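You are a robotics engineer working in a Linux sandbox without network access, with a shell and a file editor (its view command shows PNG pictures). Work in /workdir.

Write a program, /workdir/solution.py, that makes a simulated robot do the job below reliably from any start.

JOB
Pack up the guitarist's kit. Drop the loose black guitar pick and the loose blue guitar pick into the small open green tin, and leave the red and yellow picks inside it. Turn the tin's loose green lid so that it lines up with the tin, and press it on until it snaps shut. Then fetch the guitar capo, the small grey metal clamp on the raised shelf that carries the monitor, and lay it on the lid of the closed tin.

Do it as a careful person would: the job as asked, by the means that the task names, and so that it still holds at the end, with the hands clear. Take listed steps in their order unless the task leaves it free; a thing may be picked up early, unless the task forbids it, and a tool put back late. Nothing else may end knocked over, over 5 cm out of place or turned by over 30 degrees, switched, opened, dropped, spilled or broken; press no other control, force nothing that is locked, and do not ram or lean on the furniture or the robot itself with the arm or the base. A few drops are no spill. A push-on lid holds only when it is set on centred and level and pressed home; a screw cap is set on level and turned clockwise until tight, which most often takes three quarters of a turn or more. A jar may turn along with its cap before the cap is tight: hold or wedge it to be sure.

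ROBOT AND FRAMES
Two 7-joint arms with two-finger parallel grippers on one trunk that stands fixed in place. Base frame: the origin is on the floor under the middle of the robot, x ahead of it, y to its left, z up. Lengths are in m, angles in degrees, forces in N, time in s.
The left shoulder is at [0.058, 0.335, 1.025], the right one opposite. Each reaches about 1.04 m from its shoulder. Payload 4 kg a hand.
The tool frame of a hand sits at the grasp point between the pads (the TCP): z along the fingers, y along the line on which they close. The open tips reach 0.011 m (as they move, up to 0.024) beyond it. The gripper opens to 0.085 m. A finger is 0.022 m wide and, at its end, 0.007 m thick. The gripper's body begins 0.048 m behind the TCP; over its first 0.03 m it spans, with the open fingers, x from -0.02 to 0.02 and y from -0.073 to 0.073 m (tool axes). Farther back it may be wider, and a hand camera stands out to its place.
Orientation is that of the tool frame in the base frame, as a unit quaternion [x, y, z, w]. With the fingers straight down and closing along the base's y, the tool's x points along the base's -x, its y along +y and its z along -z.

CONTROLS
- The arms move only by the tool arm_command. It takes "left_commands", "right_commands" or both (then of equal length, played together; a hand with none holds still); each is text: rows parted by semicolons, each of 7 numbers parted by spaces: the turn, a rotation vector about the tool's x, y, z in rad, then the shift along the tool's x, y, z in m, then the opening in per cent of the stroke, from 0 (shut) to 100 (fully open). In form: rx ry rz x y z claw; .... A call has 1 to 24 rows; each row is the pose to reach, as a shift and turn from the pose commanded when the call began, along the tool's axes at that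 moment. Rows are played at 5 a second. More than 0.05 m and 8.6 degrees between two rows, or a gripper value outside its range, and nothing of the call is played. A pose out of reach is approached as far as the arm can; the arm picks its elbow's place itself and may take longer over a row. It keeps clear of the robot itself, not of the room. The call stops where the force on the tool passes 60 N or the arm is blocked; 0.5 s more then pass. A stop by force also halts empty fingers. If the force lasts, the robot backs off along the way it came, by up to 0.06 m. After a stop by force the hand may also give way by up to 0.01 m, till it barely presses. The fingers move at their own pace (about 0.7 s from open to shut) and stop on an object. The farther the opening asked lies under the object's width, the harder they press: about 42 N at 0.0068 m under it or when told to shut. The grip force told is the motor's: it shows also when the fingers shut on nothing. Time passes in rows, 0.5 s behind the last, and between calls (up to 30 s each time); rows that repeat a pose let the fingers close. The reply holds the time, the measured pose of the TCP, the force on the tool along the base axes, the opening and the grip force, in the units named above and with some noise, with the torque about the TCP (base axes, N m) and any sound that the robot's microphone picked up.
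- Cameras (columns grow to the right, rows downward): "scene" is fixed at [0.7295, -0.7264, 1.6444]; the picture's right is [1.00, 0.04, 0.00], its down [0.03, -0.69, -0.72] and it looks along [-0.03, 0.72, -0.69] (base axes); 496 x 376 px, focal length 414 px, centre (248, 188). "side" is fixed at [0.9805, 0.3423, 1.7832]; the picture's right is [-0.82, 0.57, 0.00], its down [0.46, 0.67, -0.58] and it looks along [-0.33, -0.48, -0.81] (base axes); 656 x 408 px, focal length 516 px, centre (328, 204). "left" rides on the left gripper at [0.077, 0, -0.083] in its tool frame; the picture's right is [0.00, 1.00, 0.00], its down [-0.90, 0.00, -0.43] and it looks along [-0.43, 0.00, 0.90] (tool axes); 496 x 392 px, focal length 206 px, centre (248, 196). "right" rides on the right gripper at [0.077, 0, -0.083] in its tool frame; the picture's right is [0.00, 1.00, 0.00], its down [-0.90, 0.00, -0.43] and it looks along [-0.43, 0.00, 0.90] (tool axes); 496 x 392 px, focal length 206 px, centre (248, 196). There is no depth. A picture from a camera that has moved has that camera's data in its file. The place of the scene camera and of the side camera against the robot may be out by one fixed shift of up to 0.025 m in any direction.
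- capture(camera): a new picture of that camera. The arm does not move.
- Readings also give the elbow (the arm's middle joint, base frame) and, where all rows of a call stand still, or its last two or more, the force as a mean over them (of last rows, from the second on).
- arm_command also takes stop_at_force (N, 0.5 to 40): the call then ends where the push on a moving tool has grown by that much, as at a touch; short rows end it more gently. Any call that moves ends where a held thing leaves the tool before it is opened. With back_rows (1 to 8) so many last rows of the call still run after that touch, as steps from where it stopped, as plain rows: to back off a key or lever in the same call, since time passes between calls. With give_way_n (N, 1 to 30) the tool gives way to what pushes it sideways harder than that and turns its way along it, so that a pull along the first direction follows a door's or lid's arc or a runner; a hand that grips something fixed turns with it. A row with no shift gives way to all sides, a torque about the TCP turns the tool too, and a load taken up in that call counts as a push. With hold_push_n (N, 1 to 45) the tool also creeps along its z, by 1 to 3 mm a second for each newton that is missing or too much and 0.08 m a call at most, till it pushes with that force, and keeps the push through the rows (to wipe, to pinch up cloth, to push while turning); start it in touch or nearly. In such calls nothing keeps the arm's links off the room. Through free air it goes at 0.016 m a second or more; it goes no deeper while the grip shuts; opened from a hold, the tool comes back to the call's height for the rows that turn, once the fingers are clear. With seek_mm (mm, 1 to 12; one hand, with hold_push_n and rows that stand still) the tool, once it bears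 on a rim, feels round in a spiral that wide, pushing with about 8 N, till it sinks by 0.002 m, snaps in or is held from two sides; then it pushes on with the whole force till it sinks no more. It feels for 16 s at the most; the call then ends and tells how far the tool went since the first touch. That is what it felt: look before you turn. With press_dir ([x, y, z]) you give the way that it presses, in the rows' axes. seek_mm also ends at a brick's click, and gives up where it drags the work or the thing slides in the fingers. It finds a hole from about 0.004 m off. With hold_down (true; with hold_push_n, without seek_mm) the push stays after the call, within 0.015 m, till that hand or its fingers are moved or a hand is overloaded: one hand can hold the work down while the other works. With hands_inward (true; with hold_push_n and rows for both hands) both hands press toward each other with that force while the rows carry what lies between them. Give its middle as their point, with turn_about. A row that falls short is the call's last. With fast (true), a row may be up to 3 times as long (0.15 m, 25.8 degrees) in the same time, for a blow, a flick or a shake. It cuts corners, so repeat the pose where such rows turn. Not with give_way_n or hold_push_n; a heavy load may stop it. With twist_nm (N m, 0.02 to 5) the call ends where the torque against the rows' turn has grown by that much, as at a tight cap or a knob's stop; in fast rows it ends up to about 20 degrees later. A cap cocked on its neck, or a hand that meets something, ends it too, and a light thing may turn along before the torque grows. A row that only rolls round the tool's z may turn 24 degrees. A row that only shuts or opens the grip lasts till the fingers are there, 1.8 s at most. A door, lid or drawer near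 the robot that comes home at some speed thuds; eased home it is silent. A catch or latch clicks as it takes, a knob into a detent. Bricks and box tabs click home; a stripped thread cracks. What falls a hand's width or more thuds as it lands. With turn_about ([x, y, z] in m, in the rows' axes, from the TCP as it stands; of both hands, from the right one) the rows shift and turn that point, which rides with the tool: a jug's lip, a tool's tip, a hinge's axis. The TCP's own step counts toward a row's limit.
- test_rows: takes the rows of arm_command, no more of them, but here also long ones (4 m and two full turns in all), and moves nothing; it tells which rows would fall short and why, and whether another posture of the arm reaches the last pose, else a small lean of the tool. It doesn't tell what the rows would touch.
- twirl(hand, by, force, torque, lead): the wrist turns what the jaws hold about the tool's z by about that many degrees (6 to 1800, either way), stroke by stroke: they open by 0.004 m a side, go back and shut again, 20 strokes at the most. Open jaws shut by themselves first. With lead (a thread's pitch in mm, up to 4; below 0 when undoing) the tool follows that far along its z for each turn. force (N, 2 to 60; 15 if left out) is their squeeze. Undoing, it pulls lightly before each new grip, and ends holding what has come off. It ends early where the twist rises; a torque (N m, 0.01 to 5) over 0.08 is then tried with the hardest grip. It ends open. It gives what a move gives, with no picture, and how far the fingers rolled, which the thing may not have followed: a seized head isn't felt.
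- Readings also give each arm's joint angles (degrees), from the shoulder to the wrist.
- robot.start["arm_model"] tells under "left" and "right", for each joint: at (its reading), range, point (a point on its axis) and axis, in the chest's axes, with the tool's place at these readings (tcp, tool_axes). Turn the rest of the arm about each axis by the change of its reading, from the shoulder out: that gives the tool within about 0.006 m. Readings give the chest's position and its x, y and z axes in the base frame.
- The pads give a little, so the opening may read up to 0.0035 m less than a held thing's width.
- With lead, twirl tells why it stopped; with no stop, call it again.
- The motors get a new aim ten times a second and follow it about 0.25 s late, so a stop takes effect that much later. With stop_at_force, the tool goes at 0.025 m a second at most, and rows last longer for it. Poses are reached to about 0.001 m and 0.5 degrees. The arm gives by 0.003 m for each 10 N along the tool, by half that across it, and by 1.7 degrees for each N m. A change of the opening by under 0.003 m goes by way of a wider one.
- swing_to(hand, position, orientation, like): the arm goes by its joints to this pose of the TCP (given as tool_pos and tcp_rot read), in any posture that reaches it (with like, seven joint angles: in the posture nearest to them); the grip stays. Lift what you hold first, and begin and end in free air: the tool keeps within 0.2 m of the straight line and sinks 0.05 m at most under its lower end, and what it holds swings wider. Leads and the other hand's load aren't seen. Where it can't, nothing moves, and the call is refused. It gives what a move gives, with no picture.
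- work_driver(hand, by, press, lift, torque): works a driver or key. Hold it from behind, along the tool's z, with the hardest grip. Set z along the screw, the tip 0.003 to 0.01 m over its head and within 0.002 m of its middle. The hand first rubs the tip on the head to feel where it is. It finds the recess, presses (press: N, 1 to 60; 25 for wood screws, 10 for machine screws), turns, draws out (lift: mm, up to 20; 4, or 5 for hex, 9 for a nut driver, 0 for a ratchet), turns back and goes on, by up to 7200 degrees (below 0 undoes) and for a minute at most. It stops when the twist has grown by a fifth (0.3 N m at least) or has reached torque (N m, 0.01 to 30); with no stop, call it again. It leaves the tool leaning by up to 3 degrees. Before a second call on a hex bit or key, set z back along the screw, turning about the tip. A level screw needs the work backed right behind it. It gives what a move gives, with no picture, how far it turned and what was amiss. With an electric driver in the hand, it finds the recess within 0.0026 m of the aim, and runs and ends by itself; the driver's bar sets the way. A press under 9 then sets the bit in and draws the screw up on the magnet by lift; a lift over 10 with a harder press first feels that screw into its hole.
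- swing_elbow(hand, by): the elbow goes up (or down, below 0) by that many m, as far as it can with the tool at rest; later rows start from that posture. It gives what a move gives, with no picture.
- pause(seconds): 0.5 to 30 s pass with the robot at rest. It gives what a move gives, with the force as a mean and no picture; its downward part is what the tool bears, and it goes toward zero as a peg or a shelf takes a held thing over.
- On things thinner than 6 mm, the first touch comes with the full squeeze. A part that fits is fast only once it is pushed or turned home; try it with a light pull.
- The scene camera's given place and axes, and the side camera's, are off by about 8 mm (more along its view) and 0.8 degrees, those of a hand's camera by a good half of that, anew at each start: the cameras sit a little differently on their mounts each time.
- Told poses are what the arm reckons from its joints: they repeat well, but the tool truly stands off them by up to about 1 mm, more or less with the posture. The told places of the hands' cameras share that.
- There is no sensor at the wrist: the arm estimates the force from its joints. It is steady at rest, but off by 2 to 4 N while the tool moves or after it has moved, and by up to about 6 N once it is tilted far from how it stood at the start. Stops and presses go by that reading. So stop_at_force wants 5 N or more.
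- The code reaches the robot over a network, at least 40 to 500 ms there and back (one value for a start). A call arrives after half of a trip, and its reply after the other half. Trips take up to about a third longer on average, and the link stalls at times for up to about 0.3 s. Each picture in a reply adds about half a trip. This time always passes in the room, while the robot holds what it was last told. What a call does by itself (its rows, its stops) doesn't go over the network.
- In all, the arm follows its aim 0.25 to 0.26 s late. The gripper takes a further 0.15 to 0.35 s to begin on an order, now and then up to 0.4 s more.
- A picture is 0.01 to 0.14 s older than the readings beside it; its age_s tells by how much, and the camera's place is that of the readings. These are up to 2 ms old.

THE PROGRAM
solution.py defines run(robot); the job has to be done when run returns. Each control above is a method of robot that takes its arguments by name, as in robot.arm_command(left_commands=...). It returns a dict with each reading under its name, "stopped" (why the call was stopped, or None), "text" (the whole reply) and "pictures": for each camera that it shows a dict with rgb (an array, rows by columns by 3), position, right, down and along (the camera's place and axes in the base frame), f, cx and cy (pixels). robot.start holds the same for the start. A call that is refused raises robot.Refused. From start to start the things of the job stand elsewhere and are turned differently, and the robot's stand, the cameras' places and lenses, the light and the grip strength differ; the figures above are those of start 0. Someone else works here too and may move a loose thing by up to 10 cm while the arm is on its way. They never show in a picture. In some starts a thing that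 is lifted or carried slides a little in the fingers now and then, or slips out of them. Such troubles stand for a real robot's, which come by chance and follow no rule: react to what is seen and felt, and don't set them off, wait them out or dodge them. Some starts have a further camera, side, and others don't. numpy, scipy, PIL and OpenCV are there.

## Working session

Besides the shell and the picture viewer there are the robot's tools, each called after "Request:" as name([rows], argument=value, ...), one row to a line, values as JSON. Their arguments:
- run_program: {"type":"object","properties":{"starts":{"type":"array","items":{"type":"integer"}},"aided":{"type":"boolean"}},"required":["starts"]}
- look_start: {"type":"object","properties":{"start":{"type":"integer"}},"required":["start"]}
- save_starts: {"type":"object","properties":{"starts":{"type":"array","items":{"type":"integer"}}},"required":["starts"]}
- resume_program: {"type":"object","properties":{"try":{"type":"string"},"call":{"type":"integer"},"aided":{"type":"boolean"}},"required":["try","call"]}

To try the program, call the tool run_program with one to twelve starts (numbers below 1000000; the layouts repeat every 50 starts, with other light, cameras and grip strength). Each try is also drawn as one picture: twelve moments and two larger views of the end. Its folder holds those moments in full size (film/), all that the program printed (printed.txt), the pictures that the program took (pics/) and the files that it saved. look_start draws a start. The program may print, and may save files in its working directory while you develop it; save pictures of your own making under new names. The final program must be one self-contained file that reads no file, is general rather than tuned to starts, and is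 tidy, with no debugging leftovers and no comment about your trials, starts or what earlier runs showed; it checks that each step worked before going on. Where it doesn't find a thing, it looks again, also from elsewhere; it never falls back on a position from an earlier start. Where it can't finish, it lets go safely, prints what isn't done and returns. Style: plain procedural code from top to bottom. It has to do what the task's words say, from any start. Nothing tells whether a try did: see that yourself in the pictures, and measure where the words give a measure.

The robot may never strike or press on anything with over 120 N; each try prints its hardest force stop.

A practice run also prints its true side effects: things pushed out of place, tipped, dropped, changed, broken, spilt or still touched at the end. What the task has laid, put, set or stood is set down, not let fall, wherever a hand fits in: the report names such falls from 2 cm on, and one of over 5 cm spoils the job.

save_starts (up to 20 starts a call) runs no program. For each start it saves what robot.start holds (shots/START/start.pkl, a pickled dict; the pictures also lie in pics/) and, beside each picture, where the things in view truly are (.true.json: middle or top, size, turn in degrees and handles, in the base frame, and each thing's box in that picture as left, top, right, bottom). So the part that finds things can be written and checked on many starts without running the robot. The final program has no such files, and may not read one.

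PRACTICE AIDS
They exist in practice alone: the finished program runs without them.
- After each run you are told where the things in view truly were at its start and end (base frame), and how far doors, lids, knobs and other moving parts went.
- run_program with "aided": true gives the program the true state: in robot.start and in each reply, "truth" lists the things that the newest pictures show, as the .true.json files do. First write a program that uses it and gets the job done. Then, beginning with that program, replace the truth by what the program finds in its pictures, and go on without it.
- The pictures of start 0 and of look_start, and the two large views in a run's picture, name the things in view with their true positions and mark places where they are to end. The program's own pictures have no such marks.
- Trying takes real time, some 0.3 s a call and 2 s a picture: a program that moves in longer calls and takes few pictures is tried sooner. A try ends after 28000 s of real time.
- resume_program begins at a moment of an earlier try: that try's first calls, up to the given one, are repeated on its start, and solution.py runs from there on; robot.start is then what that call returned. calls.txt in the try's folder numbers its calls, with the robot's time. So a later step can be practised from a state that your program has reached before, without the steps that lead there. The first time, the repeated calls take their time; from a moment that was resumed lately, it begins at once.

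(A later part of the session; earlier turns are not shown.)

```bash
cd /workdir; cat job.py
```

```text
# ---------------------------------------------------------------- looking

def snapshot(hand):
    reply = state['robot'].capture(camera=hand)
    state['truth'] = reply.get('truth')#DEBUG
    log_view(hand, reply['pictures'][hand], reply)#DEBUG
    return make_view(reply['pictures'][hand], tool_pose(hand), float(read(hand, 'finger_gap')))


def look(hand):
    return apply_mount(snapshot(hand), state[hand]['mount'])


def note(views):
    """Records where these views show the boxes and the loose picks; returns the names seen."""
    found = []
    for view in views:
        sightings = find_boxes(view)
        if state['loose']:
            sightings += find_picks(view, DESK + PICK_HEIGHT, WORK_AREA, 0.7)
        found += [(min(quality, 1.5) - apart(place, view['tool'][0]), name, place) for quality, name, place in sightings]
    seen = {name: best(found, name) for name in ('tin', state['cover']) if best(found, name) is not None}
    state['places'].update(seen)
    taken = state['keyboard'] + [(place, TIN) for name, place in state['places'].items() if name == 'tin']
    on_desk = [sighting for sighting in found if all(outside(sighting[2], *box) > 0 for box in taken)]
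    seen.update({name: best(on_desk, name) for name in state['loose'] if best(on_desk, name) is not None})
    state['places'].update(seen)
    report(seen)#DEBUG
    return list(seen)


def survey():
    """Looks over the desk with both hands, which also shows how each camera sits on its hand."""
    views = []
    for hand in SHOULDER:
        own = []
        for x, y, az, lean in LOOKOUTS[:6]:
            if hand_for(y) == hand:
                travel(hand, np.array([x, y, LOOKOUT_HEIGHT]), az, lean, FULL_GAP)
                own.append(snapshot(hand))
        state[hand]['mount'] = fit_mount(own)
        say('MOUNT', hand, state[hand]['mount'])#DEBUG
        views += [apply_mount(view, state[hand]['mount']) for view in own]
    state['keyboard'] = find_keyboard(views)
    note(views)
    say('KEYBOARD', state['keyboard'])#DEBUG


def hand_for(y):
    return 'left' if y > 0.1 else 'right'


def lookouts(near):
    """Views of the desk from one lookout after another, the nearest first."""
    for x, y, az, lean in sorted(LOOKOUTS, key=lambda spot: apart((spot[0] + 0.1, spot[1]), near)):
        travel(hand_for(y), np.array([x, y, LOOKOUT_HEIGHT]), az, lean, FULL_GAP)
        yield look(hand_for(y))


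def search(name):
    """Looks for a thing that isn't where it was thought to be; tells whether it was found."""
    say('SEARCH', name)#DEBUG
    near = state['places'].pop(name, (0.7, 0.1))
    return any(name in note([view]) for view in lookouts(near))


def known(name):
    return name in state['places'] or search(name)


def moved(place, before, period):
    return apart(place, before) > 0.008 or abs(place[2] - before[2]) > 0.01 or abs(wrap(place[3] - before[3], period)) > 10


def refit(view, name):
    """Measures a box anew near its known place, even if half hidden; tells whether it is there."""
    found = fit_box(view, name, state['places'][name], (0.01, 0.01, 0, 6), (0.002, 0.002, 1, 2), 0.35)
    state['places'].update({name: place for _, _, place in found})
    report({name: place for _, _, place in found})#DEBUG
    return bool(found)


# ---------------------------------------------------------------- picks

def pinch_pose(pick, way, flip, lean):
    """TCP and heading that put the fingertips' low corners on the desk at both ends of a pinch."""
    turn, width, forward, left = PINCHES[way]
    az = pick[3] + turn + flip
    slope = np.tan(np.radians(lean))
    middle = pick[:3] + forward * unit(pick[3]) + left * unit(pick[3] + 90) - PICK_HEIGHT * UP
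    return middle - 0.00035 * (1 + 1 / slope - slope) * unit(az) - toe(az, lean, width + 0.007), az


def plan_pinch(name, misses):
    """The hand, way, side and lean that reach the pick with most room; ways that missed cost more."""
    pick = state['places'][name]
    options = []
    for hand in SHOULDER:
        for way in range(len(PINCHES)):
            for flip in (-90, 90):
                for lean in (17, 23, 29, 35, 42, 49):
                    pos, az = pinch_pose(pick, way, flip, lean)
                    if reachable(hand, pos + 0.03 * UP, az, lean):
                        cost = (crowding(pos, az, lean, PINCHES[way][1] + 0.007, name) + (way > 0) + lean / 60
                                + abs(wrap(az - bearing(hand, pos))) / 120 + 0.2 * state[hand]['parked']
                                + 0.35 * misses.count((hand, way, flip)))
                        options.append((cost, hand, way, flip, lean))
    return min(options)[1:] if options else None


def holds_pick(hand):
    return read(hand, 'finger_force') > 0.45


def topple(hand, pos):
    """Lays a pick flat that may have landed on its edge, where it hardly shows from above."""
    move(hand, pos + 0.012 * UP, gap=0.036, stop_at_force=8)
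    for gap in (0.012, 0.036):
        move(hand, gap=gap, hold=2)


def pinch(name, plan, misses):
    """One try at lifting a pick by its rim; tells whether the hand holds it."""
    hand, way, flip, lean = plan
    expected, width = state['places'][name], PINCHES[way][1]
    pos, az = pinch_pose(expected, way, flip, lean)
    travel(hand, pos + 0.03 * UP, az, lean, 0.05)
    if name not in note([look(hand)]):
        if misses:
            topple(hand, pos)
        misses.append((hand, way, flip))
        search(name)
        return False
    if moved(state['places'][name], expected, 360):
        return False
    pos, az = pinch_pose(state['places'][name], way, flip, lean)
    pos = aim(hand, pos)
    move(hand, pos + 0.015 * UP, az, gap=width + 0.007, stop_at_force=8)
    if feel_down(hand, pos - 0.009 * UP) < 0.012:
        # A light squeeze holds the thin rim; a hard one rides over it.
        rise(hand, -0.0015, gap=width - (0.0015, 0.0019, 0.0012)[len(misses) % 3], hold=2)
        rise(hand, 0.01, step=0.004)
        say('PINCH', name, plan, holds_pick(hand))#DEBUG
        if holds_pick(hand):
            return True
    misses.append((hand, way, flip))
    move(hand, gap=width + 0.007, hold=1)
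    return False


def over_tin(hand, z):
    """A pose with the fingertips over the middle of the tin, as near to the present lean as reach allows."""
    tin = state['places']['tin']
    az = bearing(hand, tin)
    for lean in np.arange(state[hand]['lean'], 62, 3):
        pos = at_height(tin, z) - toe(az, lean, 0.024)
        if reachable(hand, pos + 0.02 * UP, az, lean):
            break
    return pos, az, lean


def bring_to_tin(hand):
    """Carries the held pick low to the tin and down into it; tells whether it got there."""
    rise(hand, 0.022, step=0.01)
    for _ in range(4):
        expected = state['places']['tin']
        avoid = state['keyboard'] + [(place, LID) for name, place in state['places'].items() if name == 'lid']
        if not carry_over_desk(hand, *over_tin(hand, DESK + 0.032), holds_pick, avoid):
            return False
        view = look(hand)
        if 'tin' not in note([view]) and not refit(view, 'tin'):
            carry(hand, state[hand]['pos'] - 0.06 * unit(state[hand]['az']), None, None, holds_pick)
            if 'tin' not in note([look(hand)]):
                break
        elif apart(state['places']['tin'], expected) < 0.012:
            pos, az, lean = over_tin(hand, TIN_FLOOR + 0.007)
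            return carry(hand, at_height(pos, state[hand]['pos'][2]), az, lean, holds_pick) and feel_down(hand, pos) < 0.008
    feel_down(hand, state[hand]['pos'] - 0.03 * UP)
    del state['places']['tin']
    return False


def seen_in_tin(view, name):
    found = find_picks(view, TIN_FLOOR + 0.003, around(state['places']['tin'], 0.045), 0.38)
    say('INTIN', [(round(float(q), 2), n) for q, n, _ in found])#DEBUG
    return any(colour == name and outside(place, state['places']['tin'], TIN) < -0.01 for _, colour, place in found)


def stow_pick(name):
    """Puts one loose pick into the tin; tells whether it is in there."""
    misses, let_go_inside = [], False
    for _ in range(30):
        if not (known('tin') and known(name)):
            return let_go_inside
        plan = plan_pinch(name, misses)
        if plan is None:
            return False
        hand = plan[0]
        if not pinch(name, plan, misses):
            continue
        let_go_inside = bring_to_tin(hand)
        say('CARRIED', name, let_go_inside)#DEBUG
        move(hand, gap=state[hand]['gap'] + 0.008, hold=2)
        lift_clear(hand, DESK + 0.075)
        move(hand, gap=0.07, hold=1)
        for view in itertools.chain([look(hand)], lookouts(read(hand, 'tool_pos'))):
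            on_desk = name in note([view])
            if (let_go_inside or not on_desk) and 'tin' in state['places'] and seen_in_tin(view, name):
                return True
            if on_desk:
                break
        else:
            return let_go_inside
    return False


# ---------------------------------------------------------------- lid

def lid_pose(place, toward, lean):
    """TCP and heading for jaws that span the width of a lid lying at this place."""
    az = facing(place, toward)
    back = min(0.008, 0.003 / np.tan(np.radians(lean)) - 0.003 * np.tan(np.radians(lean)))
    return place[:3] - (LID[2] - 0.001) * UP - back * unit(az) - toe(az, lean, LID[1]), az


def seat(tin):
    """The lid's place on a closed tin."""
    return np.array([tin[0], tin[1], CLOSED_TOP, tin[3]])


def plan_lid(tin):
    """The hand, the headings at the lid and at a tin standing here, and the lean with which both are reached."""
    lid, options = state['places']['lid'], []
    for hand, lean, flip, tin_flip in itertools.product(SHOULDER, range(12, 53, 5), (0, 180), (0, 180)):
        pos, az = lid_pose(lid, lid[3] + flip, lean)
        end, end_az = lid_pose(seat(tin), tin[3] + tin_flip, lean)
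        if reachable(hand, pos + 0.035 * UP, az, lean) and reachable(hand, end + [0.007, 0, 0.02], end_az, lean):
            cost = (crowding(pos, az, lean, 0.078, 'lid') + lean / 30
                    + max(0, 0.015 - clearance(end, end_az, lean, 0.078, FURNITURE)) * 200
                    + (abs(wrap(az - bearing(hand, pos))) + abs(wrap(end_az - bearing(hand, end)))) / 200)
            options.append((cost, hand, az, end_az, lean))
    return min(options)[1:] if options else None


def inspect(hand, name, pos, az, lean):
    """Looks closely at a box from a pose; tells whether it is where it was thought to be."""
    expected = state['places'][name]
    travel(hand, pos, az, lean, FULL_GAP)
    view = look(hand)
    if name not in note([view]) and not refit(view, name):
        search(name)
        return False
    return not moved(state['places'][name], expected, 180)


def wall_pose(tin, side, flip, lean):
    """TCP and heading for jaws astride the end wall that lies on this side of the tin."""
    side = facing(tin, side)
    return tin[:3] + (TIN[0] / 2 - 0.001) * unit(side) - 0.009 * UP - toe(side + flip, lean, 0), side + flip


def turned(tin, turn):
    return tin + [-abs(turn) * PULL, 0, 0, turn]


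def plan_turning():
    """The least turn that brings the tin's long axis within reach, and the grip on an end wall for it."""
    tin, options = state['places']['tin'], []
    for turn in (sign * size for size in range(7, 23, 3) for sign in (1, -1)):
        if abs(state['turned'] + turn) > 23 or not plan_lid(turned(tin, turn - np.copysign(4, turn))):
            continue
        goal = turned(tin, turn)
        in_the_way = sum(max(0, 0.003 + overlap(goal, TIN, *box)) for box in state['keyboard'] + [(state['places']['lid'], LID)])
        for hand, side, flip, lean in itertools.product(SHOULDER, (tin[3], tin[3] + 180), (90, -90), range(20, 56, 5)):
            pos, az = wall_pose(tin, side, flip, lean)
            if reachable(hand, pos + 0.04 * UP, az, lean) and reachable(hand, *wall_pose(goal, side, flip, lean), lean):
                cost = abs(turn) / 10 + lean / 60 + 100 * in_the_way + crowding(pos, az, lean, 0.02, 'tin')
                options.append((cost, turn, hand, side, flip, lean))
    return min(options)[1:] if options else None


def turn_tin(turn, hand, side, flip, lean):
    """Slides the tin round on the desk by its wall."""
    pos, az = wall_pose(state['places']['tin'], side, flip, lean)
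    if not inspect(hand, 'tin', pos + 0.04 * UP, az, lean):
        return
    tin = state['places']['tin']
    pos, az = wall_pose(tin, side, flip, lean)
    pos = aim(hand, pos)
    move(hand, pos + 0.03 * UP, az, gap=0.02, hold=2)
    if feel_down(hand, pos) < 0.004:
        move(hand, gap=0, hold=2)
        move(hand, *wall_pose(turned(tin, turn), side, flip, lean), step=0.003, stop_at_force=10)
        move(hand, gap=0.016, hold=2)
    rise(hand, 0.04)
    inspect(hand, 'tin', state[hand]['pos'], state[hand]['az'], lean)
    state['turned'] += wrap(state['places'].get('tin', tin)[3] - tin[3], 180)


def holds_lid(hand):
    """Whether the jaws grip the lid; the tin is narrower."""
    return read(hand, 'finger_force') > 3 and read(hand, 'finger_gap') > 0.0635


def take_lid(hand, lid, az, lean):
    """Grips the lid across its width and lifts it; tells whether the hand holds it."""
    pos, az = lid_pose(lid, az, lean)
    pos = aim(hand, pos)
    move(hand, pos + 0.015 * UP, az, gap=0.078, stop_at_force=8)
    state['lid_handled'] = True
    if feel_down(hand, pos) > 0.005:
        return False
    move(hand, gap=0.055, hold=2)
    level = pos[2] + CLOSED_TOP + 0.02 - lid[2]
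    return holds_lid(hand) and carry(hand, at_height(state[hand]['pos'], level), az, lean, holds_lid, 0.01)


def held_lid(hand, view):
    """The place of the lid in the fingers, or None."""
    az, lean = state[hand]['az'], state[hand]['lean']
    guess = [*(read(hand, 'tool_pos') - lid_pose(np.array([0, 0, 0, az]), az, lean)[0]), az]
    lid = best(fit_box(view, 'lid', guess, (0.014, 0.014, 0.008, 4), (0.002, 0.002, 0.002, 2), 0.5), 'lid')
    report({'lid': lid})#DEBUG
    return lid


def bring_lid(hand, tin, az, lean):
    """Brings the held lid to just short of the tin; returns the lid's place if the tin is still there, else None."""
    pos, az = lid_pose(seat(tin), az, lean)
    back = next((back for back in (0.1, 0.085, 0.07) if free_desk(tin[:3] - back * unit(az))), 0.055)
    if not carry_over_desk(hand, pos + 0.02 * UP - back * unit(az), az, lean, holds_lid, state['keyboard']):
        return None
    view = look(hand)
    lid = held_lid(hand, view)
    if lid is None:
        return None
    hide(view, to_pixels(view, rectangle(LID), lid[None]))
    if fit_box(view, 'tin', tin, (0.003, 0.003, 0, 2), (0.0015, 0.0015, 1, 1), 0.35):
        return lid
    seen = 'tin' in note([view]) or refit(view, 'tin')
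    return lid if seen and not moved(state['places']['tin'], tin, 180) else None


def seat_lid(hand, lid, tin):
    """Puts the held lid on: tipped, it hooks a corner over the tin's, draws the tin into line and comes level."""
    arm = state[hand]
    az = facing(tin, arm['az'])
    lining_up = Rotation.from_rotvec(np.radians(wrap(tin[3] - lid[3], 180)) * UP)
    grip, axes = lining_up.apply(arm['pos'] - lid[:3]), lining_up.as_matrix() @ arm['axes']
    ahead, across = unit(az), unit(az + np.copysign(90, wrap(bearing(hand, tin) - az)))
    corner = -LID[0] / 2 * ahead - LID[1] / 2 * across - LID[2] * UP
    slope = np.cross(ahead / LID[0] + across / LID[1], UP) * 0.008
    poses = []
    for shift, up, tipped in HOOKING:
        tip = Rotation.from_rotvec(tipped * slope)
        point = at_height(tin[:3] + corner, tin[2]) + (shift * (ahead + across) + up * UP) / 1000
        poses.append((point + tip.apply(grip - corner), tip.as_matrix() @ axes))
    if not carry(hand, poses[0][0], az, arm['lean'], holds_lid, 0.02):
        return False
    play(hand, poses, stop_at_force=9)
    feel_down(hand, at_height(arm['pos'], CLOSED_TOP - 0.002 + grip[2]))
    state['places']['tin'] = tin + [*(HOOKING[-1][0] - 1) * (ahead + across) / 1000, 0]
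    return holds_lid(hand)


def let_go(hand):
    move(hand, gap=min(FULL_GAP, read(hand, 'finger_gap') + 0.016), hold=2)
    lift_clear(hand, DESK + 0.07)


def set_aside(hand, holds):
    """Lays what the hand still holds on the nearest free part of the desk, and lifts the hand away."""
    arm = state[hand]
    boxes = [place for name, place in state['places'].items() if 'tin' in name]
    spots = [spot for spot in desk_grid(arm['pos'][2]) if free_desk(spot) and all(apart(spot, box) > 0.125 for box in boxes)
             and reachable(hand, spot, arm['az'], arm['lean'])]
    if holds(hand) and spots:
        carry(hand, min(spots, key=lambda spot: apart(spot, arm['pos'])), None, None, holds)
    if holds(hand):
        feel_down(hand, at_height(arm['pos'], DESK))
    let_go(hand)


def press_lid(hand):
    """Presses the seated lid home with the shut fingertips on its middle."""
    az, lean = state[hand]['az'], state[hand]['lean']
    pos = seat(state['places']['tin'])[:3] - toe(az, lean, 0)
    move(hand, gap=0, hold=2)
    move(hand, aim(hand, pos) + 0.012 * UP, az, lean, stop_at_force=8)
    feel_down(hand, at_height(state[hand]['pos'], pos[2] - 0.002))
    for push in (25, 38):
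        if not state['snapped']:
            move(hand, hold=7, hold_push_n=push, press_dir=(state[hand]['axes'].T @ -UP).tolist())
    # A push leaves the commanded pose deeper than the measured one, by an amount that only shows in free air.
    rise(hand, 0.05, hold=2)
    adopt(hand, *tool_pose(hand))


def put_lid_on(hand, lid_az, tin_az, lean):
    """One try at closing the tin. A lid that lies or leans on the tin is only laid on the desk again."""
    lid, tin = state['places']['lid'], state['places']['tin']
    flat = lid[2] < DESK + LID[2] + 0.004 and overlap(lid, LID, tin, TIN) < 0.005 and apart(lid, tin) > 0.03
    pos, az = lid_pose(seat(tin), tin_az, lean)
    # Measured from the pose in which the lid will go on, the camera's errors cancel.
    if flat and not inspect(hand, 'tin', pos + 0.018 * UP, az, lean):
        return
    pos, az = lid_pose(lid, lid_az, lean)
    if not inspect(hand, 'lid', pos + 0.035 * UP, az, lean):
        return
    lid, tin = state['places']['lid'], state['places']['tin']
    if not flat and apart(lid, tin) > 0.03:
        lid = lid + [*(0.015 * unit(facing(lid, heading_to(tin, lid))) - 0.008 * UP), 0]
    lid = bring_lid(hand, tin, tin_az, lean) if take_lid(hand, lid, lid_az, lean) and flat else None
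    if lid is not None and seat_lid(hand, lid, tin):
        move(hand, gap=0.078, hold=2)
        rise(hand, 0.03)
        if not state['snapped']:
            press_lid(hand)
        say('SNAP', state['snapped'])#DEBUG
    else:
        set_aside(hand, holds_lid)
    if not state['snapped']:
        state['places']['lid'] = state[hand]['pos']
        search('lid')


def close_tin():
    """Puts the lid on the tin and presses it home; tells whether it snapped and is seen shut."""
    state['snapped'] = False
    for _ in range(12):
        if not (known('lid') and known('tin')):
            return False
        plan = plan_lid(state['places']['tin'])
        say('LID', plan)#DEBUG
        if plan is None:
            turning = plan_turning()
            say('NUDGE', turning)#DEBUG
            if turning is None:
                return False
            turn_tin(*turning)
            continue
        put_lid_on(*plan)
        if state['snapped']:
            hand, _, az, lean = plan
            state.update(cover='closed tin', places={'closed tin': seat(state['places']['tin'])})
            pos, az = lid_pose(state['places']['closed tin'], az, lean)
            inspect(hand, 'closed tin', pos + 0.03 * UP, az, lean)
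            return 'closed tin' in state['places']
    return False


# ---------------------------------------------------------------- capo

def capo_pose(capo, flip, lean):
    """TCP and heading for jaws that span the length of the capo's bar or, a quarter turn on, the capo's width."""
    az = capo[3] + flip
    middle, span = (-CAPO_MIDDLE, BAR[0]) if flip % 180 == 0 else (-0.0025, CAPO_WIDTH)
    pos = capo[:3] - (BAR[2] - 0.002) * UP + middle * unit(capo[3]) - toe(az, lean, span)
    while min(clearance(pos, az, lean, gap, state['keyboard']) for gap in (span, FULL_GAP)) < 0.002:
        pos = pos + 0.001 * UP
    return pos, az


def holds_capo(hand):
    return read(hand, 'finger_force') > 3 and read(hand, 'finger_gap') > 0.035


def capo_on(lid, heading):
    return np.array([lid[0], lid[1], CLOSED_TOP + BAR[2], heading])


def plan_laying(hand, flip, lean):
    """Cost and heading at which this grip lays the capo on the lid, lengthwise if reach allows; or None."""
    lid, options = state['places']['closed tin'], []
    for heading in range(-180, 180, 10):
        pos, az = capo_pose(capo_on(lid, heading), flip, lean)
        if reachable(hand, pos + 0.035 * UP, az, lean):
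            cost = abs(wrap(heading + 90 - lid[3], 180)) / 100 + (wrap(az - bearing(hand, pos)) / 50) ** 2
            options.append((cost + max(0, 0.015 - clearance(pos, az, lean, FULL_GAP, FURNITURE)) * 200, heading))
    return min(options) if options else None


def plan_capo(capo, misses):
    """The hand, side and lean with which the capo can be both lifted and laid on the lid; grips that missed cost more."""
    options = []
    leans = (55, 62) if capo[2] > SHELF else (20, 30, 40, 50, 58)
    for hand, flip, lean in itertools.product(SHOULDER, (0, 90, 180, 270), leans):
        pos, az = capo_pose(capo, flip, lean)
        laying = reachable(hand, pos + 0.03 * UP, az, lean) and plan_laying(hand, flip, lean)
        if laying:
            cost = (crowding(pos, az, lean, FULL_GAP, None) + abs(wrap(az - bearing(hand, pos))) / 120 + laying[0] / 3
                    + (lean > 55) + 1.5 * misses.count(flip))
            options.append((cost, hand, flip, lean))
    return min(options)[1:] if options else None


def capo_on_shelf(view):
    return best(find_capo(view, SHELF + BAR[2], SHELF_AREA), 'capo')


def capo_below(view, area):
    """The place of a capo that lies on the closed tin or, within an area, on the desk or the keyboard; or None."""
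    found = find_capo(view, CLOSED_TOP + BAR[2], around(state['places']['closed tin'], 0.04)) + find_capo(view, DESK + BAR[2], area)
    found += [sighting for sighting in find_capo(view, KEYS + BAR[2], area) if on_keys(sighting[2], 0.01)]
    return best([sighting for sighting in found if sum(apart(sighting[2], place) < 0.015 for place in state['no_capo']) < 2], 'capo')


def search_capo(near):
    """Looks for the capo round a point: on the shelf if the point is that high, then on the desk."""
    say('SEARCH capo', near)#DEBUG
    if near[2] > SHELF:
        for x, y in SHELF_LOOKOUTS:
            travel('right', np.array([x, y, SHELF + 0.085]), 0, 55, FULL_GAP)
            capo = capo_on_shelf(look('right'))
            if capo is not None:
                return capo
    for view in lookouts(near):
        capo = capo_below(view, WHOLE_DESK)
        if capo is not None:
            return capo
    return None


def take_capo(capo, plan, misses):
    """Grips the capo and lifts it. Returns the place at which it was last seen, or None, and whether it is held."""
    hand, flip, lean = plan
    pos, az = capo_pose(capo, flip, lean)
    travel(hand, pos + 0.03 * UP - 0.015 * unit(az), az, lean, FULL_GAP)
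    seen = capo_on_shelf(look(hand)) if capo[2] > SHELF else capo_below(look(hand), around(capo, 0.12))
    report({'capo': seen})#DEBUG
    if seen is None:
        state['no_capo'].append(capo)
    elif moved(seen, capo, 360):
        return seen, False
    else:
        pos, az = capo_pose(seen, flip, lean)
        pos = aim(hand, pos)
        move(hand, pos + 0.022 * UP, az, stop_at_force=8)
        if feel_down(hand, pos) < 0.006:
            move(hand, gap=0.055 if flip % 180 == 0 else 0.03, hold=2)
            if carry(hand, state[hand]['pos'] + 0.012 * UP, az, lean, holds_capo, 0.005):
                return seen, True
        move(hand, gap=FULL_GAP, hold=2)
        rise(hand, 0.025)
    misses.append(flip)
    return seen, False


def bring_capo(hand, flip, lean):
    """Carries the held capo to the closed tin and lowers it onto the lid; tells whether it rests there."""
    arm = state[hand]
    level = capo_pose(capo_on((0, 0), 0), flip, lean)[0][2] + 0.028
    if arm['pos'][2] > SHELF and not carry(hand, np.array([0.84, *arm['pos'][1:]]), 0, lean, holds_capo):
        return False
    if not carry(hand, at_height(arm['pos'], level), None, lean, holds_capo):
        return False
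    for _ in range(4):
        expected, laying = state['places']['closed tin'], plan_laying(hand, flip, lean)
        if laying is None:
            return False
        pos, az = capo_pose(capo_on(expected, laying[1]), flip, lean)
        if not carry_over_desk(hand, at_height(pos - 0.1 * unit(az), level), az, lean, holds_capo, state['keyboard']):
            return False
        view = look(hand)
        if 'closed tin' not in note([view]) and not refit(view, 'closed tin'):
            carry(hand, arm['pos'] - 0.07 * unit(az), az, lean, holds_capo)
            if 'closed tin' not in note([look(hand)]):
                return False
        if apart(state['places']['closed tin'], expected) < 0.012:
            pos = pos + at_height(state['places']['closed tin'] - expected, 0)
            if not carry(hand, at_height(pos, level), az, lean, holds_capo):
                return False
            # A drooping capo touches early and is levelled by the next push.
            for _ in range(3):
                if feel_down(hand, pos - 0.006 * UP) < 0.01:
                    break
            return holds_capo(hand)
    return False


def lay_capo():
    """Fetches the capo and lays it on the lid; tells whether it is seen lying there."""
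    capo, misses = search_capo(np.array([0.9, -0.3, SHELF + BAR[2]])), []
    for _ in range(16):
        plan = None if capo is None else plan_capo(capo, misses)
        say('CAPO', capo, plan)#DEBUG
        if plan is None:
            return False
        hand = plan[0]
        capo, held = take_capo(capo, plan, misses)
        laid = held and bring_capo(*plan)
        if held: say('LAID', laid)#DEBUG
        if laid:
            let_go(hand)
            capo = capo_below(look(hand), around(state['places']['closed tin'], 0.12))
        elif held:
            capo, tin_missed = None, holds_capo(hand)
            set_aside(hand, holds_capo)
            if tin_missed and not search('closed tin'):
                return False
        if capo is None:
            capo = search_capo(read(hand, 'tool_pos'))
        report({'capo': capo})#DEBUG
        if laid and capo is not None and capo[2] > CLOSED_TOP and apart(capo, state['places']['closed tin']) < 0.016:
            return True
    return False


# ---------------------------------------------------------------- the job

def pack(todo):
    """Takes the steps in their order, and strikes each off the list once it is seen to be done."""
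    survey()
    for name in ('black', 'blue'):
        if stow_pick(name):
            state['loose'].remove(name)
            state['places'].pop(name, None)
            todo.remove(f'{name} pick into the tin')
    if not state['loose'] and close_tin():
        todo.remove('lid pressed on')
        if lay_capo():
            todo.remove('capo on the lid')


def run(robot):
    state.update(robot=robot, reply=robot.start, places={}, keyboard=[], loose=['black', 'blue'],
                 cover='lid', lid_handled=False, snapped=False, turned=0, no_capo=[])
    for hand in SHOULDER:
        state[hand] = {'gap': FULL_GAP, 'parked': False}
        adopt(hand, *tool_pose(hand))
    todo = ['black pick into the tin', 'blue pick into the tin', 'lid pressed on', 'capo on the lid']
    try:
        pack(todo)
    except robot.Refused as refusal:
        print('The robot refused a call:', refusal)
        for hand in filter(holds_pick, SHOULDER):
            set_aside(hand, holds_pick)
    finally: dump()#DEBUG
    for hand in SHOULDER:
        park(hand)
    print('Not done: ' + ', '.join(todo) if todo else 'Done.')
```

```bash
cd /workdir; cat seeing.py; cat fake.py
```

```text
# ---------------------------------------------------------------- pictures

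def make_view(picture, tool, gap):
    """A picture as brightness, greenness and blueness, with its camera in the frame of the tool."""
    red, green, blue = np.log(picture['rgb'].astype(np.float32) + 8).transpose(2, 0, 1)
    axes = np.column_stack([picture['right'], picture['down'], picture['along']])
    return {'image': np.dstack([(red + green + blue) / 3, green - red, blue - green]), 'hidden': 0, 'smooth': {},
            'f': picture['f'], 'centre': np.array([picture['cx'], picture['cy']]) - 0.5, 'tool': tool, 'gap': gap,
            'eye': tool[1].T @ (np.array(picture['position']) - tool[0]), 'axes': tool[1].T @ axes}


def project(view, points):
    """Pixels of points given in the tool frame."""
    rel = (points - view['eye']) @ view['axes']
    return view['centre'] + view['f'] * rel[..., :2] / np.maximum(rel[..., 2:], 0.001)


def to_pixels(view, points, places):
    """Pixels of a thing's points (along it, to its left and maybe up) for each of several places."""
    x, y, z, heading = (column.reshape(-1, *[1] * (points.ndim - 1)) for column in np.transpose(places))
    cos, sin = np.cos(np.radians(heading)), np.sin(np.radians(heading))
    along, left, up = points[..., 0], points[..., 1], points[..., 2:].sum(axis=-1)
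    world = np.stack([x + cos * along - sin * left, y + sin * along + cos * left, z + up], axis=-1)
    return project(view, (world - view['tool'][0]) @ view['tool'][1])


def sample(view, pixels, blur):
    """The smoothed picture at these pixels; NaN where it shows nothing."""
    if blur not in view['smooth']:
        view['smooth'][blur] = cv2.GaussianBlur(view['image'], (0, 0), blur) + view['hidden']
    flat = np.clip(pixels, -9, 9999).reshape(len(pixels), -1, 2).astype(np.float32)
    values = cv2.remap(view['smooth'][blur], flat, None, cv2.INTER_LINEAR, borderValue=(np.nan,) * 3)
    return values.reshape(*pixels.shape[:-1], 3)


def hide(view, pixels):
    """Leaves the area spanned by these pixels out of a view."""
    hull = cv2.convexHull(np.round(pixels).astype(np.int32).reshape(-1, 2))
    covered = cv2.dilate(cv2.fillConvexPoly(np.zeros(view['image'].shape[:2], np.uint8), hull, 1), np.ones((5, 5)))
    view.update(hidden=view['hidden'] + np.where(covered, np.nan, 0).astype(np.float32)[..., None], smooth={})


def hide_gripper(view):
    tip, half = tip_length(view['gap']), view['gap'] / 2
    pad = [(x, half + out, tip - back) for x in (-0.011, 0.011) for out, back in ((0, 0), (0.008, 0), (0.015, 0.009), (0, 0.038), (0.02, 0.038))]
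    links = [(x, y, z) for x in (-0.014, 0.02) for y, z in ((half + 0.002, tip - 0.036), (half + 0.031, tip - 0.038), (0.074, -0.07), (0.005, -0.09))]
    body = [(x, y, z) for x, z in ((0.02, -0.055), (0.04, -0.08)) for y in (0, 0.04)]
    for part in (pad, links, body):
        for side in (-1, 1):
            hide(view, project(view, np.array(part) * [1, side, 1]))


def pieces(corners, length):
    """Cuts the line through these corners into pieces of about this length."""
    cuts = [np.linspace(a, b, 1 + max(1, round(np.linalg.norm(b - a) / length))) for a, b in zip(corners, corners[1:])]
    return np.concatenate([np.stack([cut[:-1], cut[1:]], axis=1) for cut in cuts])


def edge_steps(view, ends, blur):
    """Colour on the left minus colour on the right of line pieces, given by their ends in pixels."""
    along = ends[..., 1:, :] - ends[..., :1, :]
    left = along[..., ::-1] * [1, -1] / (np.linalg.norm(along, axis=-1, keepdims=True) + 1e-9) * max(1, blur)
    line = ends[..., :1, :] + along * np.linspace(0.1, 0.9, 5)[:, None]
    return (sample(view, line + left, blur) - sample(view, line - left, blur)).mean(axis=-2)


def any_contrast(steps):
    return np.linalg.norm(steps * [10, 20, 10], axis=-1)


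def green_contrast(steps):
    return np.maximum(steps[..., 1], 0) * 30


def box_contrast(steps):
    """Mostly green against the ground; where the metal mirrors the desk, any edge has to do."""
    return green_contrast(steps) + any_contrast(steps) / 3


def edge_score(strengths):
    return np.nan_to_num(np.log1p(strengths ** 2), nan=0.7).mean(axis=-1)


def best_fit(score, middle, spans, steps):
    """The numbers that score best: a grid on the blurred picture, then ever finer ones on the sharp picture."""
    steps = np.array(steps, float)
    counts = np.round(np.array(spans) / steps)
    for blur in (1.6, 0.8, 0.8, 0.8, 0.8, 0.8):
        lines = [mid + step * np.arange(-count, count + 1) for mid, step, count in zip(middle, steps, counts)]
        grid = np.stack(np.meshgrid(*lines), axis=-1).reshape(-1, len(lines))
        scores = np.concatenate([score(grid[first:first + 2000], blur) for first in range(0, len(grid), 2000)])
        middle, steps, counts = grid[scores.argmax()], steps * 0.5, np.minimum(counts, 2)
    return middle


def pad_edges(gap):
    """The visible edges of the finger pads, in the tool frame."""
    edges = (((10.4, 7, 0.8), (10.4, 1.5, 0.8), 3), ((8, 0, 0.8), (-8, 0, 0.8), 8), ((-10.4, 0, 4), (-10.4, 0, 34), 8),
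             ((10.4, 7.7, 3), (10.4, 7.7, 34), 11), ((10.4, 2.2, 3), (10.4, 2.2, 34), 11))
    millimetres = np.concatenate([pieces(np.array([a, b]), length) for a, b, length in edges])
    one = millimetres * [0.001, 0.001, -0.001] + [0, gap / 2, tip_length(gap)]
    return np.concatenate([one, one * [1, -1, 1]])


def fit_mount(views):
    """Shift and roll of a hand's camera on its mount, from where the finger pads appear."""
    def score(mounts, blur):
        total = 0
        for view in views:
            pixels = project(view, pad_edges(view['gap']) - mounts[:, None, None, :3]) - view['centre']
            pixels += np.radians(mounts[:, 3, None, None, None]) * pixels[..., ::-1] * [1, -1]
            total += edge_score(np.linalg.norm(8 * edge_steps(view, view['centre'] + pixels, blur), axis=-1))
        return total
    rough = best_fit(score, np.zeros(4), (0.016, 0.016, 0.018, 0), (0.0012, 0.0012, 0.002, 1))
    return best_fit(score, rough, (0.002, 0.002, 0.003, 1.6), (0.001, 0.001, 0.0015, 0.8))


def apply_mount(view, mount):
    view['eye'] = view['eye'] + mount[:3]
    view['axes'] = view['axes'] @ Rotation.from_rotvec([0, 0, np.radians(mount[3])]).as_matrix()
    hide_gripper(view)
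    return view


# ---------------------------------------------------------------- finding things

def rectangle(size):
    return pieces(np.array([(1, 1), (-1, 1), (-1, -1), (1, -1), (1, 1)]) * size[:2] / 2, 0.008)


def pick_outline():
    arcs = (((0.0096, 0), 0.0031, (-66, 0, 66)), ((-0.0088, 0.0072), 0.0039, (66, 123, 180)), ((-0.0088, -0.0072), 0.0039, (180, 237, 294)))
    corners = [middle + 1.06 * radius * unit(angle)[:2] for middle, radius, angles in arcs for angle in angles]
    return pieces(np.array(corners + corners[:1]), 0.006)


def capo_outline(upright):
    """Edges of the capo's bar, frame and blocks. Overturned, it shows its whole frame and lies aslant on a block."""
    lines = [([(-7, 33), (-7, -31), (-3, -35.5), (3, -35.5), (7, -31), (7, 33), (5, 35.5), (-5, 35.5), (-7, 33)], 0 if upright else -16)]
    if upright:
        lines += [([(9, -36.5), (22, -36.5), (31, -32), (36, -23)], -6), ([(12, -28), (24, -27)], -6),
                  ([(37, 28), (41, 0)], -6), ([(27, 28), (31, 0)], -6), ([(25, 29), (39, 29), (39, 44), (25, 44), (25, 29)], 2),
                  ([(20, -18), (36, -18), (36, -2), (20, -2), (20, -18)], 7)]
    else:
        lines += [([(9, -36.5), (22, -36.5), (31, -32), (36, -23), (41, 0), (36, 28)], -8),
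                  ([(12, -28), (22, -28), (27, -22), (31, 0), (27, 28)], -8), ([(23, 29), (23, 44), (35, 44)], -8)]
    edges = np.concatenate([pieces(np.array([(*corner, up) for corner in corners]) / 1000, 0.012) for corners, up in lines])
    if not upright:
        edges = (edges + [0, 0, BAR[2]]) * [1, -1, -1] @ Rotation.from_euler('y', 21, degrees=True).as_matrix() + 0.003 * UP
    return edges - [CAPO_MIDDLE, 0, 0]


def silhouette(view, outline, height, places):
    """An upright thing's outline in pixels: its top edge, or its foot where a wall shows."""
    top, foot = to_pixels(view, outline, places), to_pixels(view, outline, places - np.array([0, 0, height, 0]))
    along, down = top[..., 1, :] - top[..., 0, :], foot[..., 0, :] - top[..., 0, :]
    return np.where((along[..., 0] * down[..., 1] > along[..., 1] * down[..., 0])[..., None, None], foot, top)


def fit_outline(view, outline, height, contrast, guess, spans, steps):
    """The place near the guess where the outline lies best on edges, and the colour steps along it."""
    def steps_at(places, blur):
        return edge_steps(view, silhouette(view, outline, height, places), blur)
    place = best_fit(lambda places, blur: edge_score(contrast(steps_at(places, blur))), guess, spans, steps)
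    return place, steps_at(place[None], 1.6)[0]


def from_above(view, z, area):
    """The view on a level plane: grid points (x, y) over the area and their colours."""
    points = np.stack(np.meshgrid(np.arange(*area[0], CELL), np.arange(*area[1], CELL), indexing='ij'), axis=-1)
    return points, sample(view, to_pixels(view, points, [[0, 0, z, 0]])[0], 0.8)


def blurred(values, reach):
    """Local mean of a map over what is known of it."""
    known = cv2.GaussianBlur(np.isfinite(values).astype(np.float32), (0, 0), reach / CELL)
    return cv2.GaussianBlur(np.nan_to_num(values).astype(np.float32), (0, 0), reach / CELL) / np.maximum(known, 0.2)


def peaks(points, strength, least, spacing, count):
    """What a grid holds at the highest local maxima of a map."""
    strength = np.nan_to_num(strength).astype(np.float32)
    top = (strength >= cv2.dilate(strength, np.ones((round(2 * spacing / CELL) + 1,) * 2))) & (strength > least)
    return points[top][np.argsort(-strength[top])[:count]]


def colours_at(view, points, place):
    """The colours of those points of a thing that can be seen."""
    colours = sample(view, to_pixels(view, points, place[None]), 0.8).reshape(-1, 3)
    return colours[np.isfinite(colours[:, 0])]


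def sharp_edges(view, outline, place):
    return any_contrast(edge_steps(view, to_pixels(view, outline, place[None]), 0.8))[0]


def find_picks(view, z, area, least):
    """The black and blue picks that a view shows at this height, as (quality, name, place)."""
    outline, found = pick_outline(), []
    points, colours = from_above(view, z, area)
    spots = (blurred(colours, 0.003) - blurred(colours, 0.011)) * np.isfinite(colours)
    for seed in [seed for cue in (-spots[..., 0], spots[..., 1] + spots[..., 2]) for seed in peaks(points, cue, 0.08, 0.009, 40)]:
        place, steps = fit_outline(view, outline, 0, any_contrast, [*seed, z, 0], (0.006, 0.006, 0, 60), (0.002, 0.002, 1, 12))
        if np.mean(any_contrast(steps) > 0.7) < 0.7:
            continue
        # The outline nearly repeats every third of a turn about its centroid.
        turned = [place + [*(0.0026 * (unit(place[3] + turn) - unit(place[3]))), turn] for turn in (0, 120, -120)]
        fits = [fit_outline(view, outline, 0, any_contrast, guess, (0.002, 0.002, 0, 8), (0.001, 0.001, 1, 4)) for guess in turned]
        place, steps = max(fits, key=lambda fit: edge_score(sharp_edges(view, outline, fit[0])))
        inside, around = (colours_at(view, np.multiply.outer(scales, outline), place) for scales in ((0.2, 0.45, 0.7), (1.5, 1.7)))
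        if np.isnan(steps).mean() > 0.15 or min(len(inside), len(around)) < 10 or not area[0][0] < place[0] < area[0][1]:
            continue
        colour, ground = np.median(inside, axis=0), np.median(around, axis=0)
        unevenness = np.percentile(any_contrast(inside - colour), 80) + np.median(any_contrast(around - ground))
        quality = np.nanpercentile(any_contrast(steps), 15) / (unevenness + 0.3)
        if colour[1] > 0.15 or (colour[0] > ground[0] and colour[2] > 0):
            found.append((quality, 'blue', place))
        elif colour[1] > -0.35 and colour[2] > -0.55 and colour[0] < ground[0] + 0.1:
            found.append((quality, 'black', place))
    return [pick for pick in found if pick[0] > least]


def fit_box(view, name, guess, spans, steps, least_seen, slope=(0, 0)):
    """The green box near a guess, as a list of one (quality, name, place) or of none."""
    outline = rectangle(SIZES[name])
    place, steps = fit_outline(view, np.dstack([outline, outline @ slope]), SIZES[name][2], box_contrast, guess, spans, steps)
    seen, good, green = np.isfinite(steps[:, 1]).mean(), (box_contrast(steps) > 1.3).mean(), (green_contrast(steps) > 1.3).mean()
    return [(good, name, place)] if seen > least_seen and good > 0.84 * seen and green > 0.55 * seen else []


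def find_boxes(view):
    """The open tin, told by its red and yellow picks, and the lid or the closed tin."""
    points, colours = from_above(view, DESK + 0.012, np.add(WORK_AREA, (-0.06, 0.02)))
    known = np.isfinite(colours[..., 1])
    if known.mean() < 0.01:
        return []
    vivid = blurred(np.maximum(-colours[..., 1], -colours[..., 2]), 0.003) > 0.55
    green = blurred(colours[..., 1], 0.002) > np.percentile(colours[known, 1], 35) + 0.13
    found = []
    for seed in peaks(points, blurred(known & (green | vivid), 0.018), 0.45, 0.03, 6):
        name = 'tin' if (known & vivid)[np.linalg.norm(points - seed, axis=-1) < 0.038].any() else state['cover']
        box = fit_box(view, name, [*seed, DESK + SIZES[name][2], 0], (0.024, 0.024, 0, 90), (0.003, 0.003, 1, 5), 0.65)
        if not box and state['cover'] == 'lid' and state['lid_handled']:
            for z, slope in LID_RESTS:
                box += fit_box(view, 'lid', [*seed, DESK + z, 0], (0.032, 0.032, 0, 90), (0.004, 0.004, 1, 6), 0.65, slope)
        found += box
    return found


def key_patches(view):
    """The points (x, y) of each large bluish and busy patch on the desk."""
    points, colours = from_above(view, KEYS, WORK_AREA)
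    busy = blurred(abs(colours[..., 0] - blurred(colours[..., 0], 0.004)), 0.008) > 0.13
    keys = busy & (blurred(colours[..., 2], 0.004) > -0.05) & (blurred(colours[..., 1], 0.004) < 0.04)
    count, labels = cv2.connectedComponents(cv2.morphologyEx(keys.astype(np.uint8), cv2.MORPH_OPEN, np.ones((21, 21))))
    patches = [points[labels == label] for label in range(1, count)]
    return [patch for patch in patches if len(patch) * CELL ** 2 > 0.006]


def find_keyboard(views):
    """The keyboard, of which the left end shows, as a list of one (place, size) or of none."""
    patches = [patch for view in views for patch in key_patches(view)]
    if not patches:
        return []
    patch = max(patches, key=len)
    (near, _), (far, left) = patch.min(axis=0), patch.max(axis=0)
    return [(np.array([(near + far) / 2, left - KEYBOARD_LENGTH / 2, KEYS, 0]), (far - near, KEYBOARD_LENGTH))]


def outline_guesses(view, outline, plain, z, area):
    """Places where an outline lies on edges and the plain points lie on none, out of a whole area and all headings."""
    points, colours = from_above(view, z, area)
    slope_x, slope_y = np.gradient(cv2.GaussianBlur(colours, (0, 0), 0.7), axis=(0, 1))
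    edges = [np.log1p(np.minimum(any_contrast(2 * (slope_y * x - slope_x * y)), 3) ** 2) for x, y, _ in map(unit, range(0, 180, 10))]
    edges = [np.pad(cv2.GaussianBlur(np.nan_to_num(edge, nan=0.7).astype(np.float32), (0, 0), 0.8), 45) for edge in edges]
    rows, columns = points.shape[:2]
    totals = np.zeros((72, rows, columns), np.float32)
    for turn, total in enumerate(totals):
        axes = np.array([unit(5 * turn)[:2], unit(5 * turn + 90)[:2]])
        terms = [((a + b) / 2, np.degrees(np.arctan2(*(b - a)[::-1])), 1) for a, b in outline[..., :2] @ axes]
        for point, direction, weight in terms + [(point, 5 * turn, -1) for point in plain @ axes]:
            row, column = np.round(point / CELL).astype(int) + 45
            total += weight * edges[round(direction / 10) % 18][row:row + rows, column:column + columns]
    places = np.dstack([points, np.full((rows, columns), z), 5 * totals.argmax(axis=0)])
    return peaks(places, totals.max(axis=0), 0.85 * len(outline), 0.008, 16)


def find_capo(view, z, area):
    """The capo with its bar's top at this height, below the shelf either side up; its heading is from the bar to the frame."""
    bar = np.array([(across - CAPO_MIDDLE, along) for across in (-0.003, 0, 0.003) for along in np.linspace(-0.028, 0.028, 29)])
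    dim, found = np.median(view['image'][..., 0]) - 0.6, []
    for upright in (True,) if z > SHELF else (True, False):
        outline = capo_outline(upright)
        lever = np.linspace((0.0165, 0, -0.006), (0.0125, 0.028, -0.006), 15) * ([1, 1, 1] if upright else [1, -1, -1.2])
        for guess in outline_guesses(view, outline, bar[29:58:2], z, area):
            place, _ = fit_outline(view, outline, 0, any_contrast, guess, (0.004, 0.004, 0, 4), (0.002, 0.002, 1, 2))
            colours, on_lever = colours_at(view, bar, place), colours_at(view, lever, place)
            if len(colours) < 40 or len(on_lever) < 4:
                continue
            grey = np.median(colours, axis=0)
            smooth = np.percentile(abs(np.diff(colours[:, 0])), 80) < 0.2 and abs(np.diff(on_lever[:, 0])).mean() < 0.123
            just_keys = on_keys(place, 0.01) and (grey[0] < dim or np.median(on_lever[:, 2]) > 0.15)
            quality = edge_score(np.minimum(sharp_edges(view, outline, place), 3))
            if quality > 1.52 and smooth and -0.2 < grey[1] < 0.01 and grey[2] > -0.3 and not just_keys:
                found.append((quality + 0.1 * upright, 'capo', place))
    return found


def best(found, name):
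    """The place of the surest sighting of a thing, or None."""
    sightings = [sighting for sighting in found if sighting[1] == name]
    return max(sightings, key=lambda sighting: sighting[0])[2] if sightings else None
import pickle,sys
np.set_printoptions(precision=4,suppress=True,linewidth=200)
LOG=[]; TXT=open('trace.txt','w')
def say(*a): print(*a,file=TXT,flush=True)
def trace(hand,goal,options):
    r=state['reply']; ax=goal[1]; az=np.degrees(np.arctan2(ax[0,1],-ax[1,1])); goal=np.array([*goal[0],az,np.degrees(np.arctan2(ax[:,2]@unit(az),-ax[2,2]))])
    if r.get('truth'): state['truth']=r['truth']
    extra=[l for l in r['text'].split('\n') if not l.startswith(('left','right','chest','time','stopped'))]
    st=r['stopped'] and ('TOUCH' if 'as much as was asked' in r['stopped'] else r['stopped'][:110])
    say('  %s t=%.0f'%(hand[0],r['time']),goal[:3],'%.0f %.0f'%tuple(goal[3:]),'err',((read(hand,'tool_pos')-goal[:3])*1000).round(1),'F',r[hand+'_force'],'g',r[hand+'_finger_gap'],r[hand+'_finger_force'],st or '',extra or '',{k:v for k,v in options.items() if k!='press_dir'} or '','J',[round(a) for a in r[hand+'_joint angles']])
def log_view(hand,picture,reply):
    if 'heard' in reply.get('text',''): say('CAPTURE HEARD',reply['text'])
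    f=sys._getframe(2); tag=f.f_code.co_name
    if tag=='look': tag=f.f_back.f_code.co_name
    LOG.append(dict(pic=picture,hand=hand,tag=tag,gap=float(read(hand,'finger_gap')),force=float(read(hand,'finger_force')),pose=tool_pose(hand),truth=state.get('truth'),mount=state[hand].get('mount'),places={k:v.copy() for k,v in state['places'].items()}))
    say('LOOK',len(LOG)-1,hand,tag)
def report(seen):
    for n,p in seen.items():
        msg=''
        ts=[t for t in state.get('truth') or [] if t['name']=={'tin':'pick tin','lid':'tin lid','closed tin':'tin lid','capo':'guitar capo'}.get(n,'guitar pick')]
        if ts and p is not None:
            t=min(ts,key=lambda t:apart(t['centre'],p)); pick=t['name']=='guitar pick'
            msg='off %s z %.1f turn %.1f tilt %s'%(((p[:2]-t['centre'][:2])*1000).round(1),(p[2]-t['foot_top_z'][1])*1000,wrap(p[3]-t['yaw']+(90 if pick else -90),360 if pick or n=='capo' else 180),t['tilt'])
        say('   saw',n,p,msg)
def dump(): pickle.dump(LOG,open('log.pkl','wb'))
```

```bash
cd /workdir; cat e16.py; echo ------; cat e17.py; echo -----; cat tj.sh tr.sh; cat sm.py; ls runs | tail -30
```

```text
def run(robot):
    state.update(robot=robot, reply=robot.start, places={}, keyboard=[], loose=[], cover='lid', lid_handled=False, snapped=False, turned=0, no_capo=[])
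    for hand in SHOULDER:
        state[hand] = {'gap': FULL_GAP, 'parked': False}
        adopt(hand, *tool_pose(hand))
    rng=np.random.default_rng(int(robot.start['time']*10)); real=globals()['seat_lid']; count=[0]
    def bad(hand,lid,tin):
        arm=state[hand]; count[0]+=1
        if count[0]>2: return real(hand,lid,tin)
        d=rng.uniform(0.01,0.07); off=-d*unit(arm['az']+rng.uniform(-30,30))
        carry(hand,arm['pos']+at_height(tin-lid,0)+off,None,None,holds_lid)
        say('DROP',d)
        move(hand,gap=FULL_GAP,hold=2); move(hand,gap=0.055,hold=2)
        return False
    globals()['seat_lid']=bad
    try:
        survey()
        print('closed',close_tin(),count[0])
    finally: dump()
------

def run(robot):
    state.update(robot=robot, reply=robot.start, snapped=False)
    for hand in SHOULDER:
        state[hand] = {'gap': FULL_GAP, 'parked': False}
        adopt(hand, *tool_pose(hand))
    print(robot.start['left_joint angles'],robot.start['left_elbow'])
    arm=state['left']
    pos,axes=np.array([0.5605,-0.0216,0.89]),frame(-2,12)
    row=' '.join('%.4f'%v for v in [*Rotation.from_matrix(arm['axes'].T @ axes).as_rotvec(), *(arm['axes'].T @ (pos - arm['pos'])),100])
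    print(robot.test_rows(left_commands=row)['text'])
    move('left',pos,-2,12,hold=1); print(state['reply']['text'])
-----
#!/bin/sh
grep "^  $2 t=" runs/$1/trace.txt | sed 's/ err.* J / /' | awk -v n=${3:-1} 'NR%n==0'
#!/bin/sh
sed 's/np.float64//g; s/{.stop_at_force.: \([0-9]*\)}/s\1/; s/; the commanded pose is now the measured one//; s/err \[[^]]*\]//; s/stopped in row/row/' | cut -c1-${1:-170}
#!/usr/bin/env python3
# short summary of traces
import sys,glob,re
for d in sorted(glob.glob('/workdir/runs/%s'%sys.argv[1]),key=lambda d:(d.split('/')[-1][:3],int(d.split('start')[-1]))):
    try: L=open(d+'/trace.txt').read().split('\n')
    except Exception as e: print(d,e); continue
    t=[re.search(r't=(\d+)',l) for l in L]; t=[int(m.group(1)) for m in t if m]
    ev=[]
    for l in L:
        w=l.split()
        if not w: continue
        if w[0]=='PINCH': ev.append('p'+w[1][:3]+('+' if w[-1]=='True' else '-'))
        elif w[0]=='CARRIED': ev.append('c'+('+' if w[-1]=='True' else '-'))
        elif w[0]=='SEARCH': ev.append('S:'+w[1] if not(w[1]=='capo' and w[2]=='None') else 'Sh')
        elif w[0]=='LID': ev.append('L' if w[1] not in('False','None') else 'L0')
        elif w[0]=='SEAT': ev.append('s')
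        elif w[0]=='SNAP': ev.append('snap'+('+' if w[-1]=='True' else '-'))
        elif w[0]=='CAPO': ev.append('C')
        elif w[0]=='LAID': ev.append('laid'+('+' if w[-1]=='True' else '-'))
        elif w[0]=='NUDGE': ev.append('N')
    print(d.split('/')[-1],'t=%d'%t[-1],'looks',sum(l.startswith('LOOK') for l in L),' '.join(ev),'|',open(d+'/printed.txt').read().strip().split('\n')[-1][:100])
024_start70
024_start72
024_start73
024_start74
024_start75
024_start76
024_start78
024_start79
024_start80
024_start81
025_start69
026_start72
027_start75
028_start72
029_start75
030_start72
031_start75
032_start72
033_start79
034_start80
035_start80
036_start72
037_start79
038_start80
039_start72
040_start79
041_start80
042_start79
043_start79
044_start72
```

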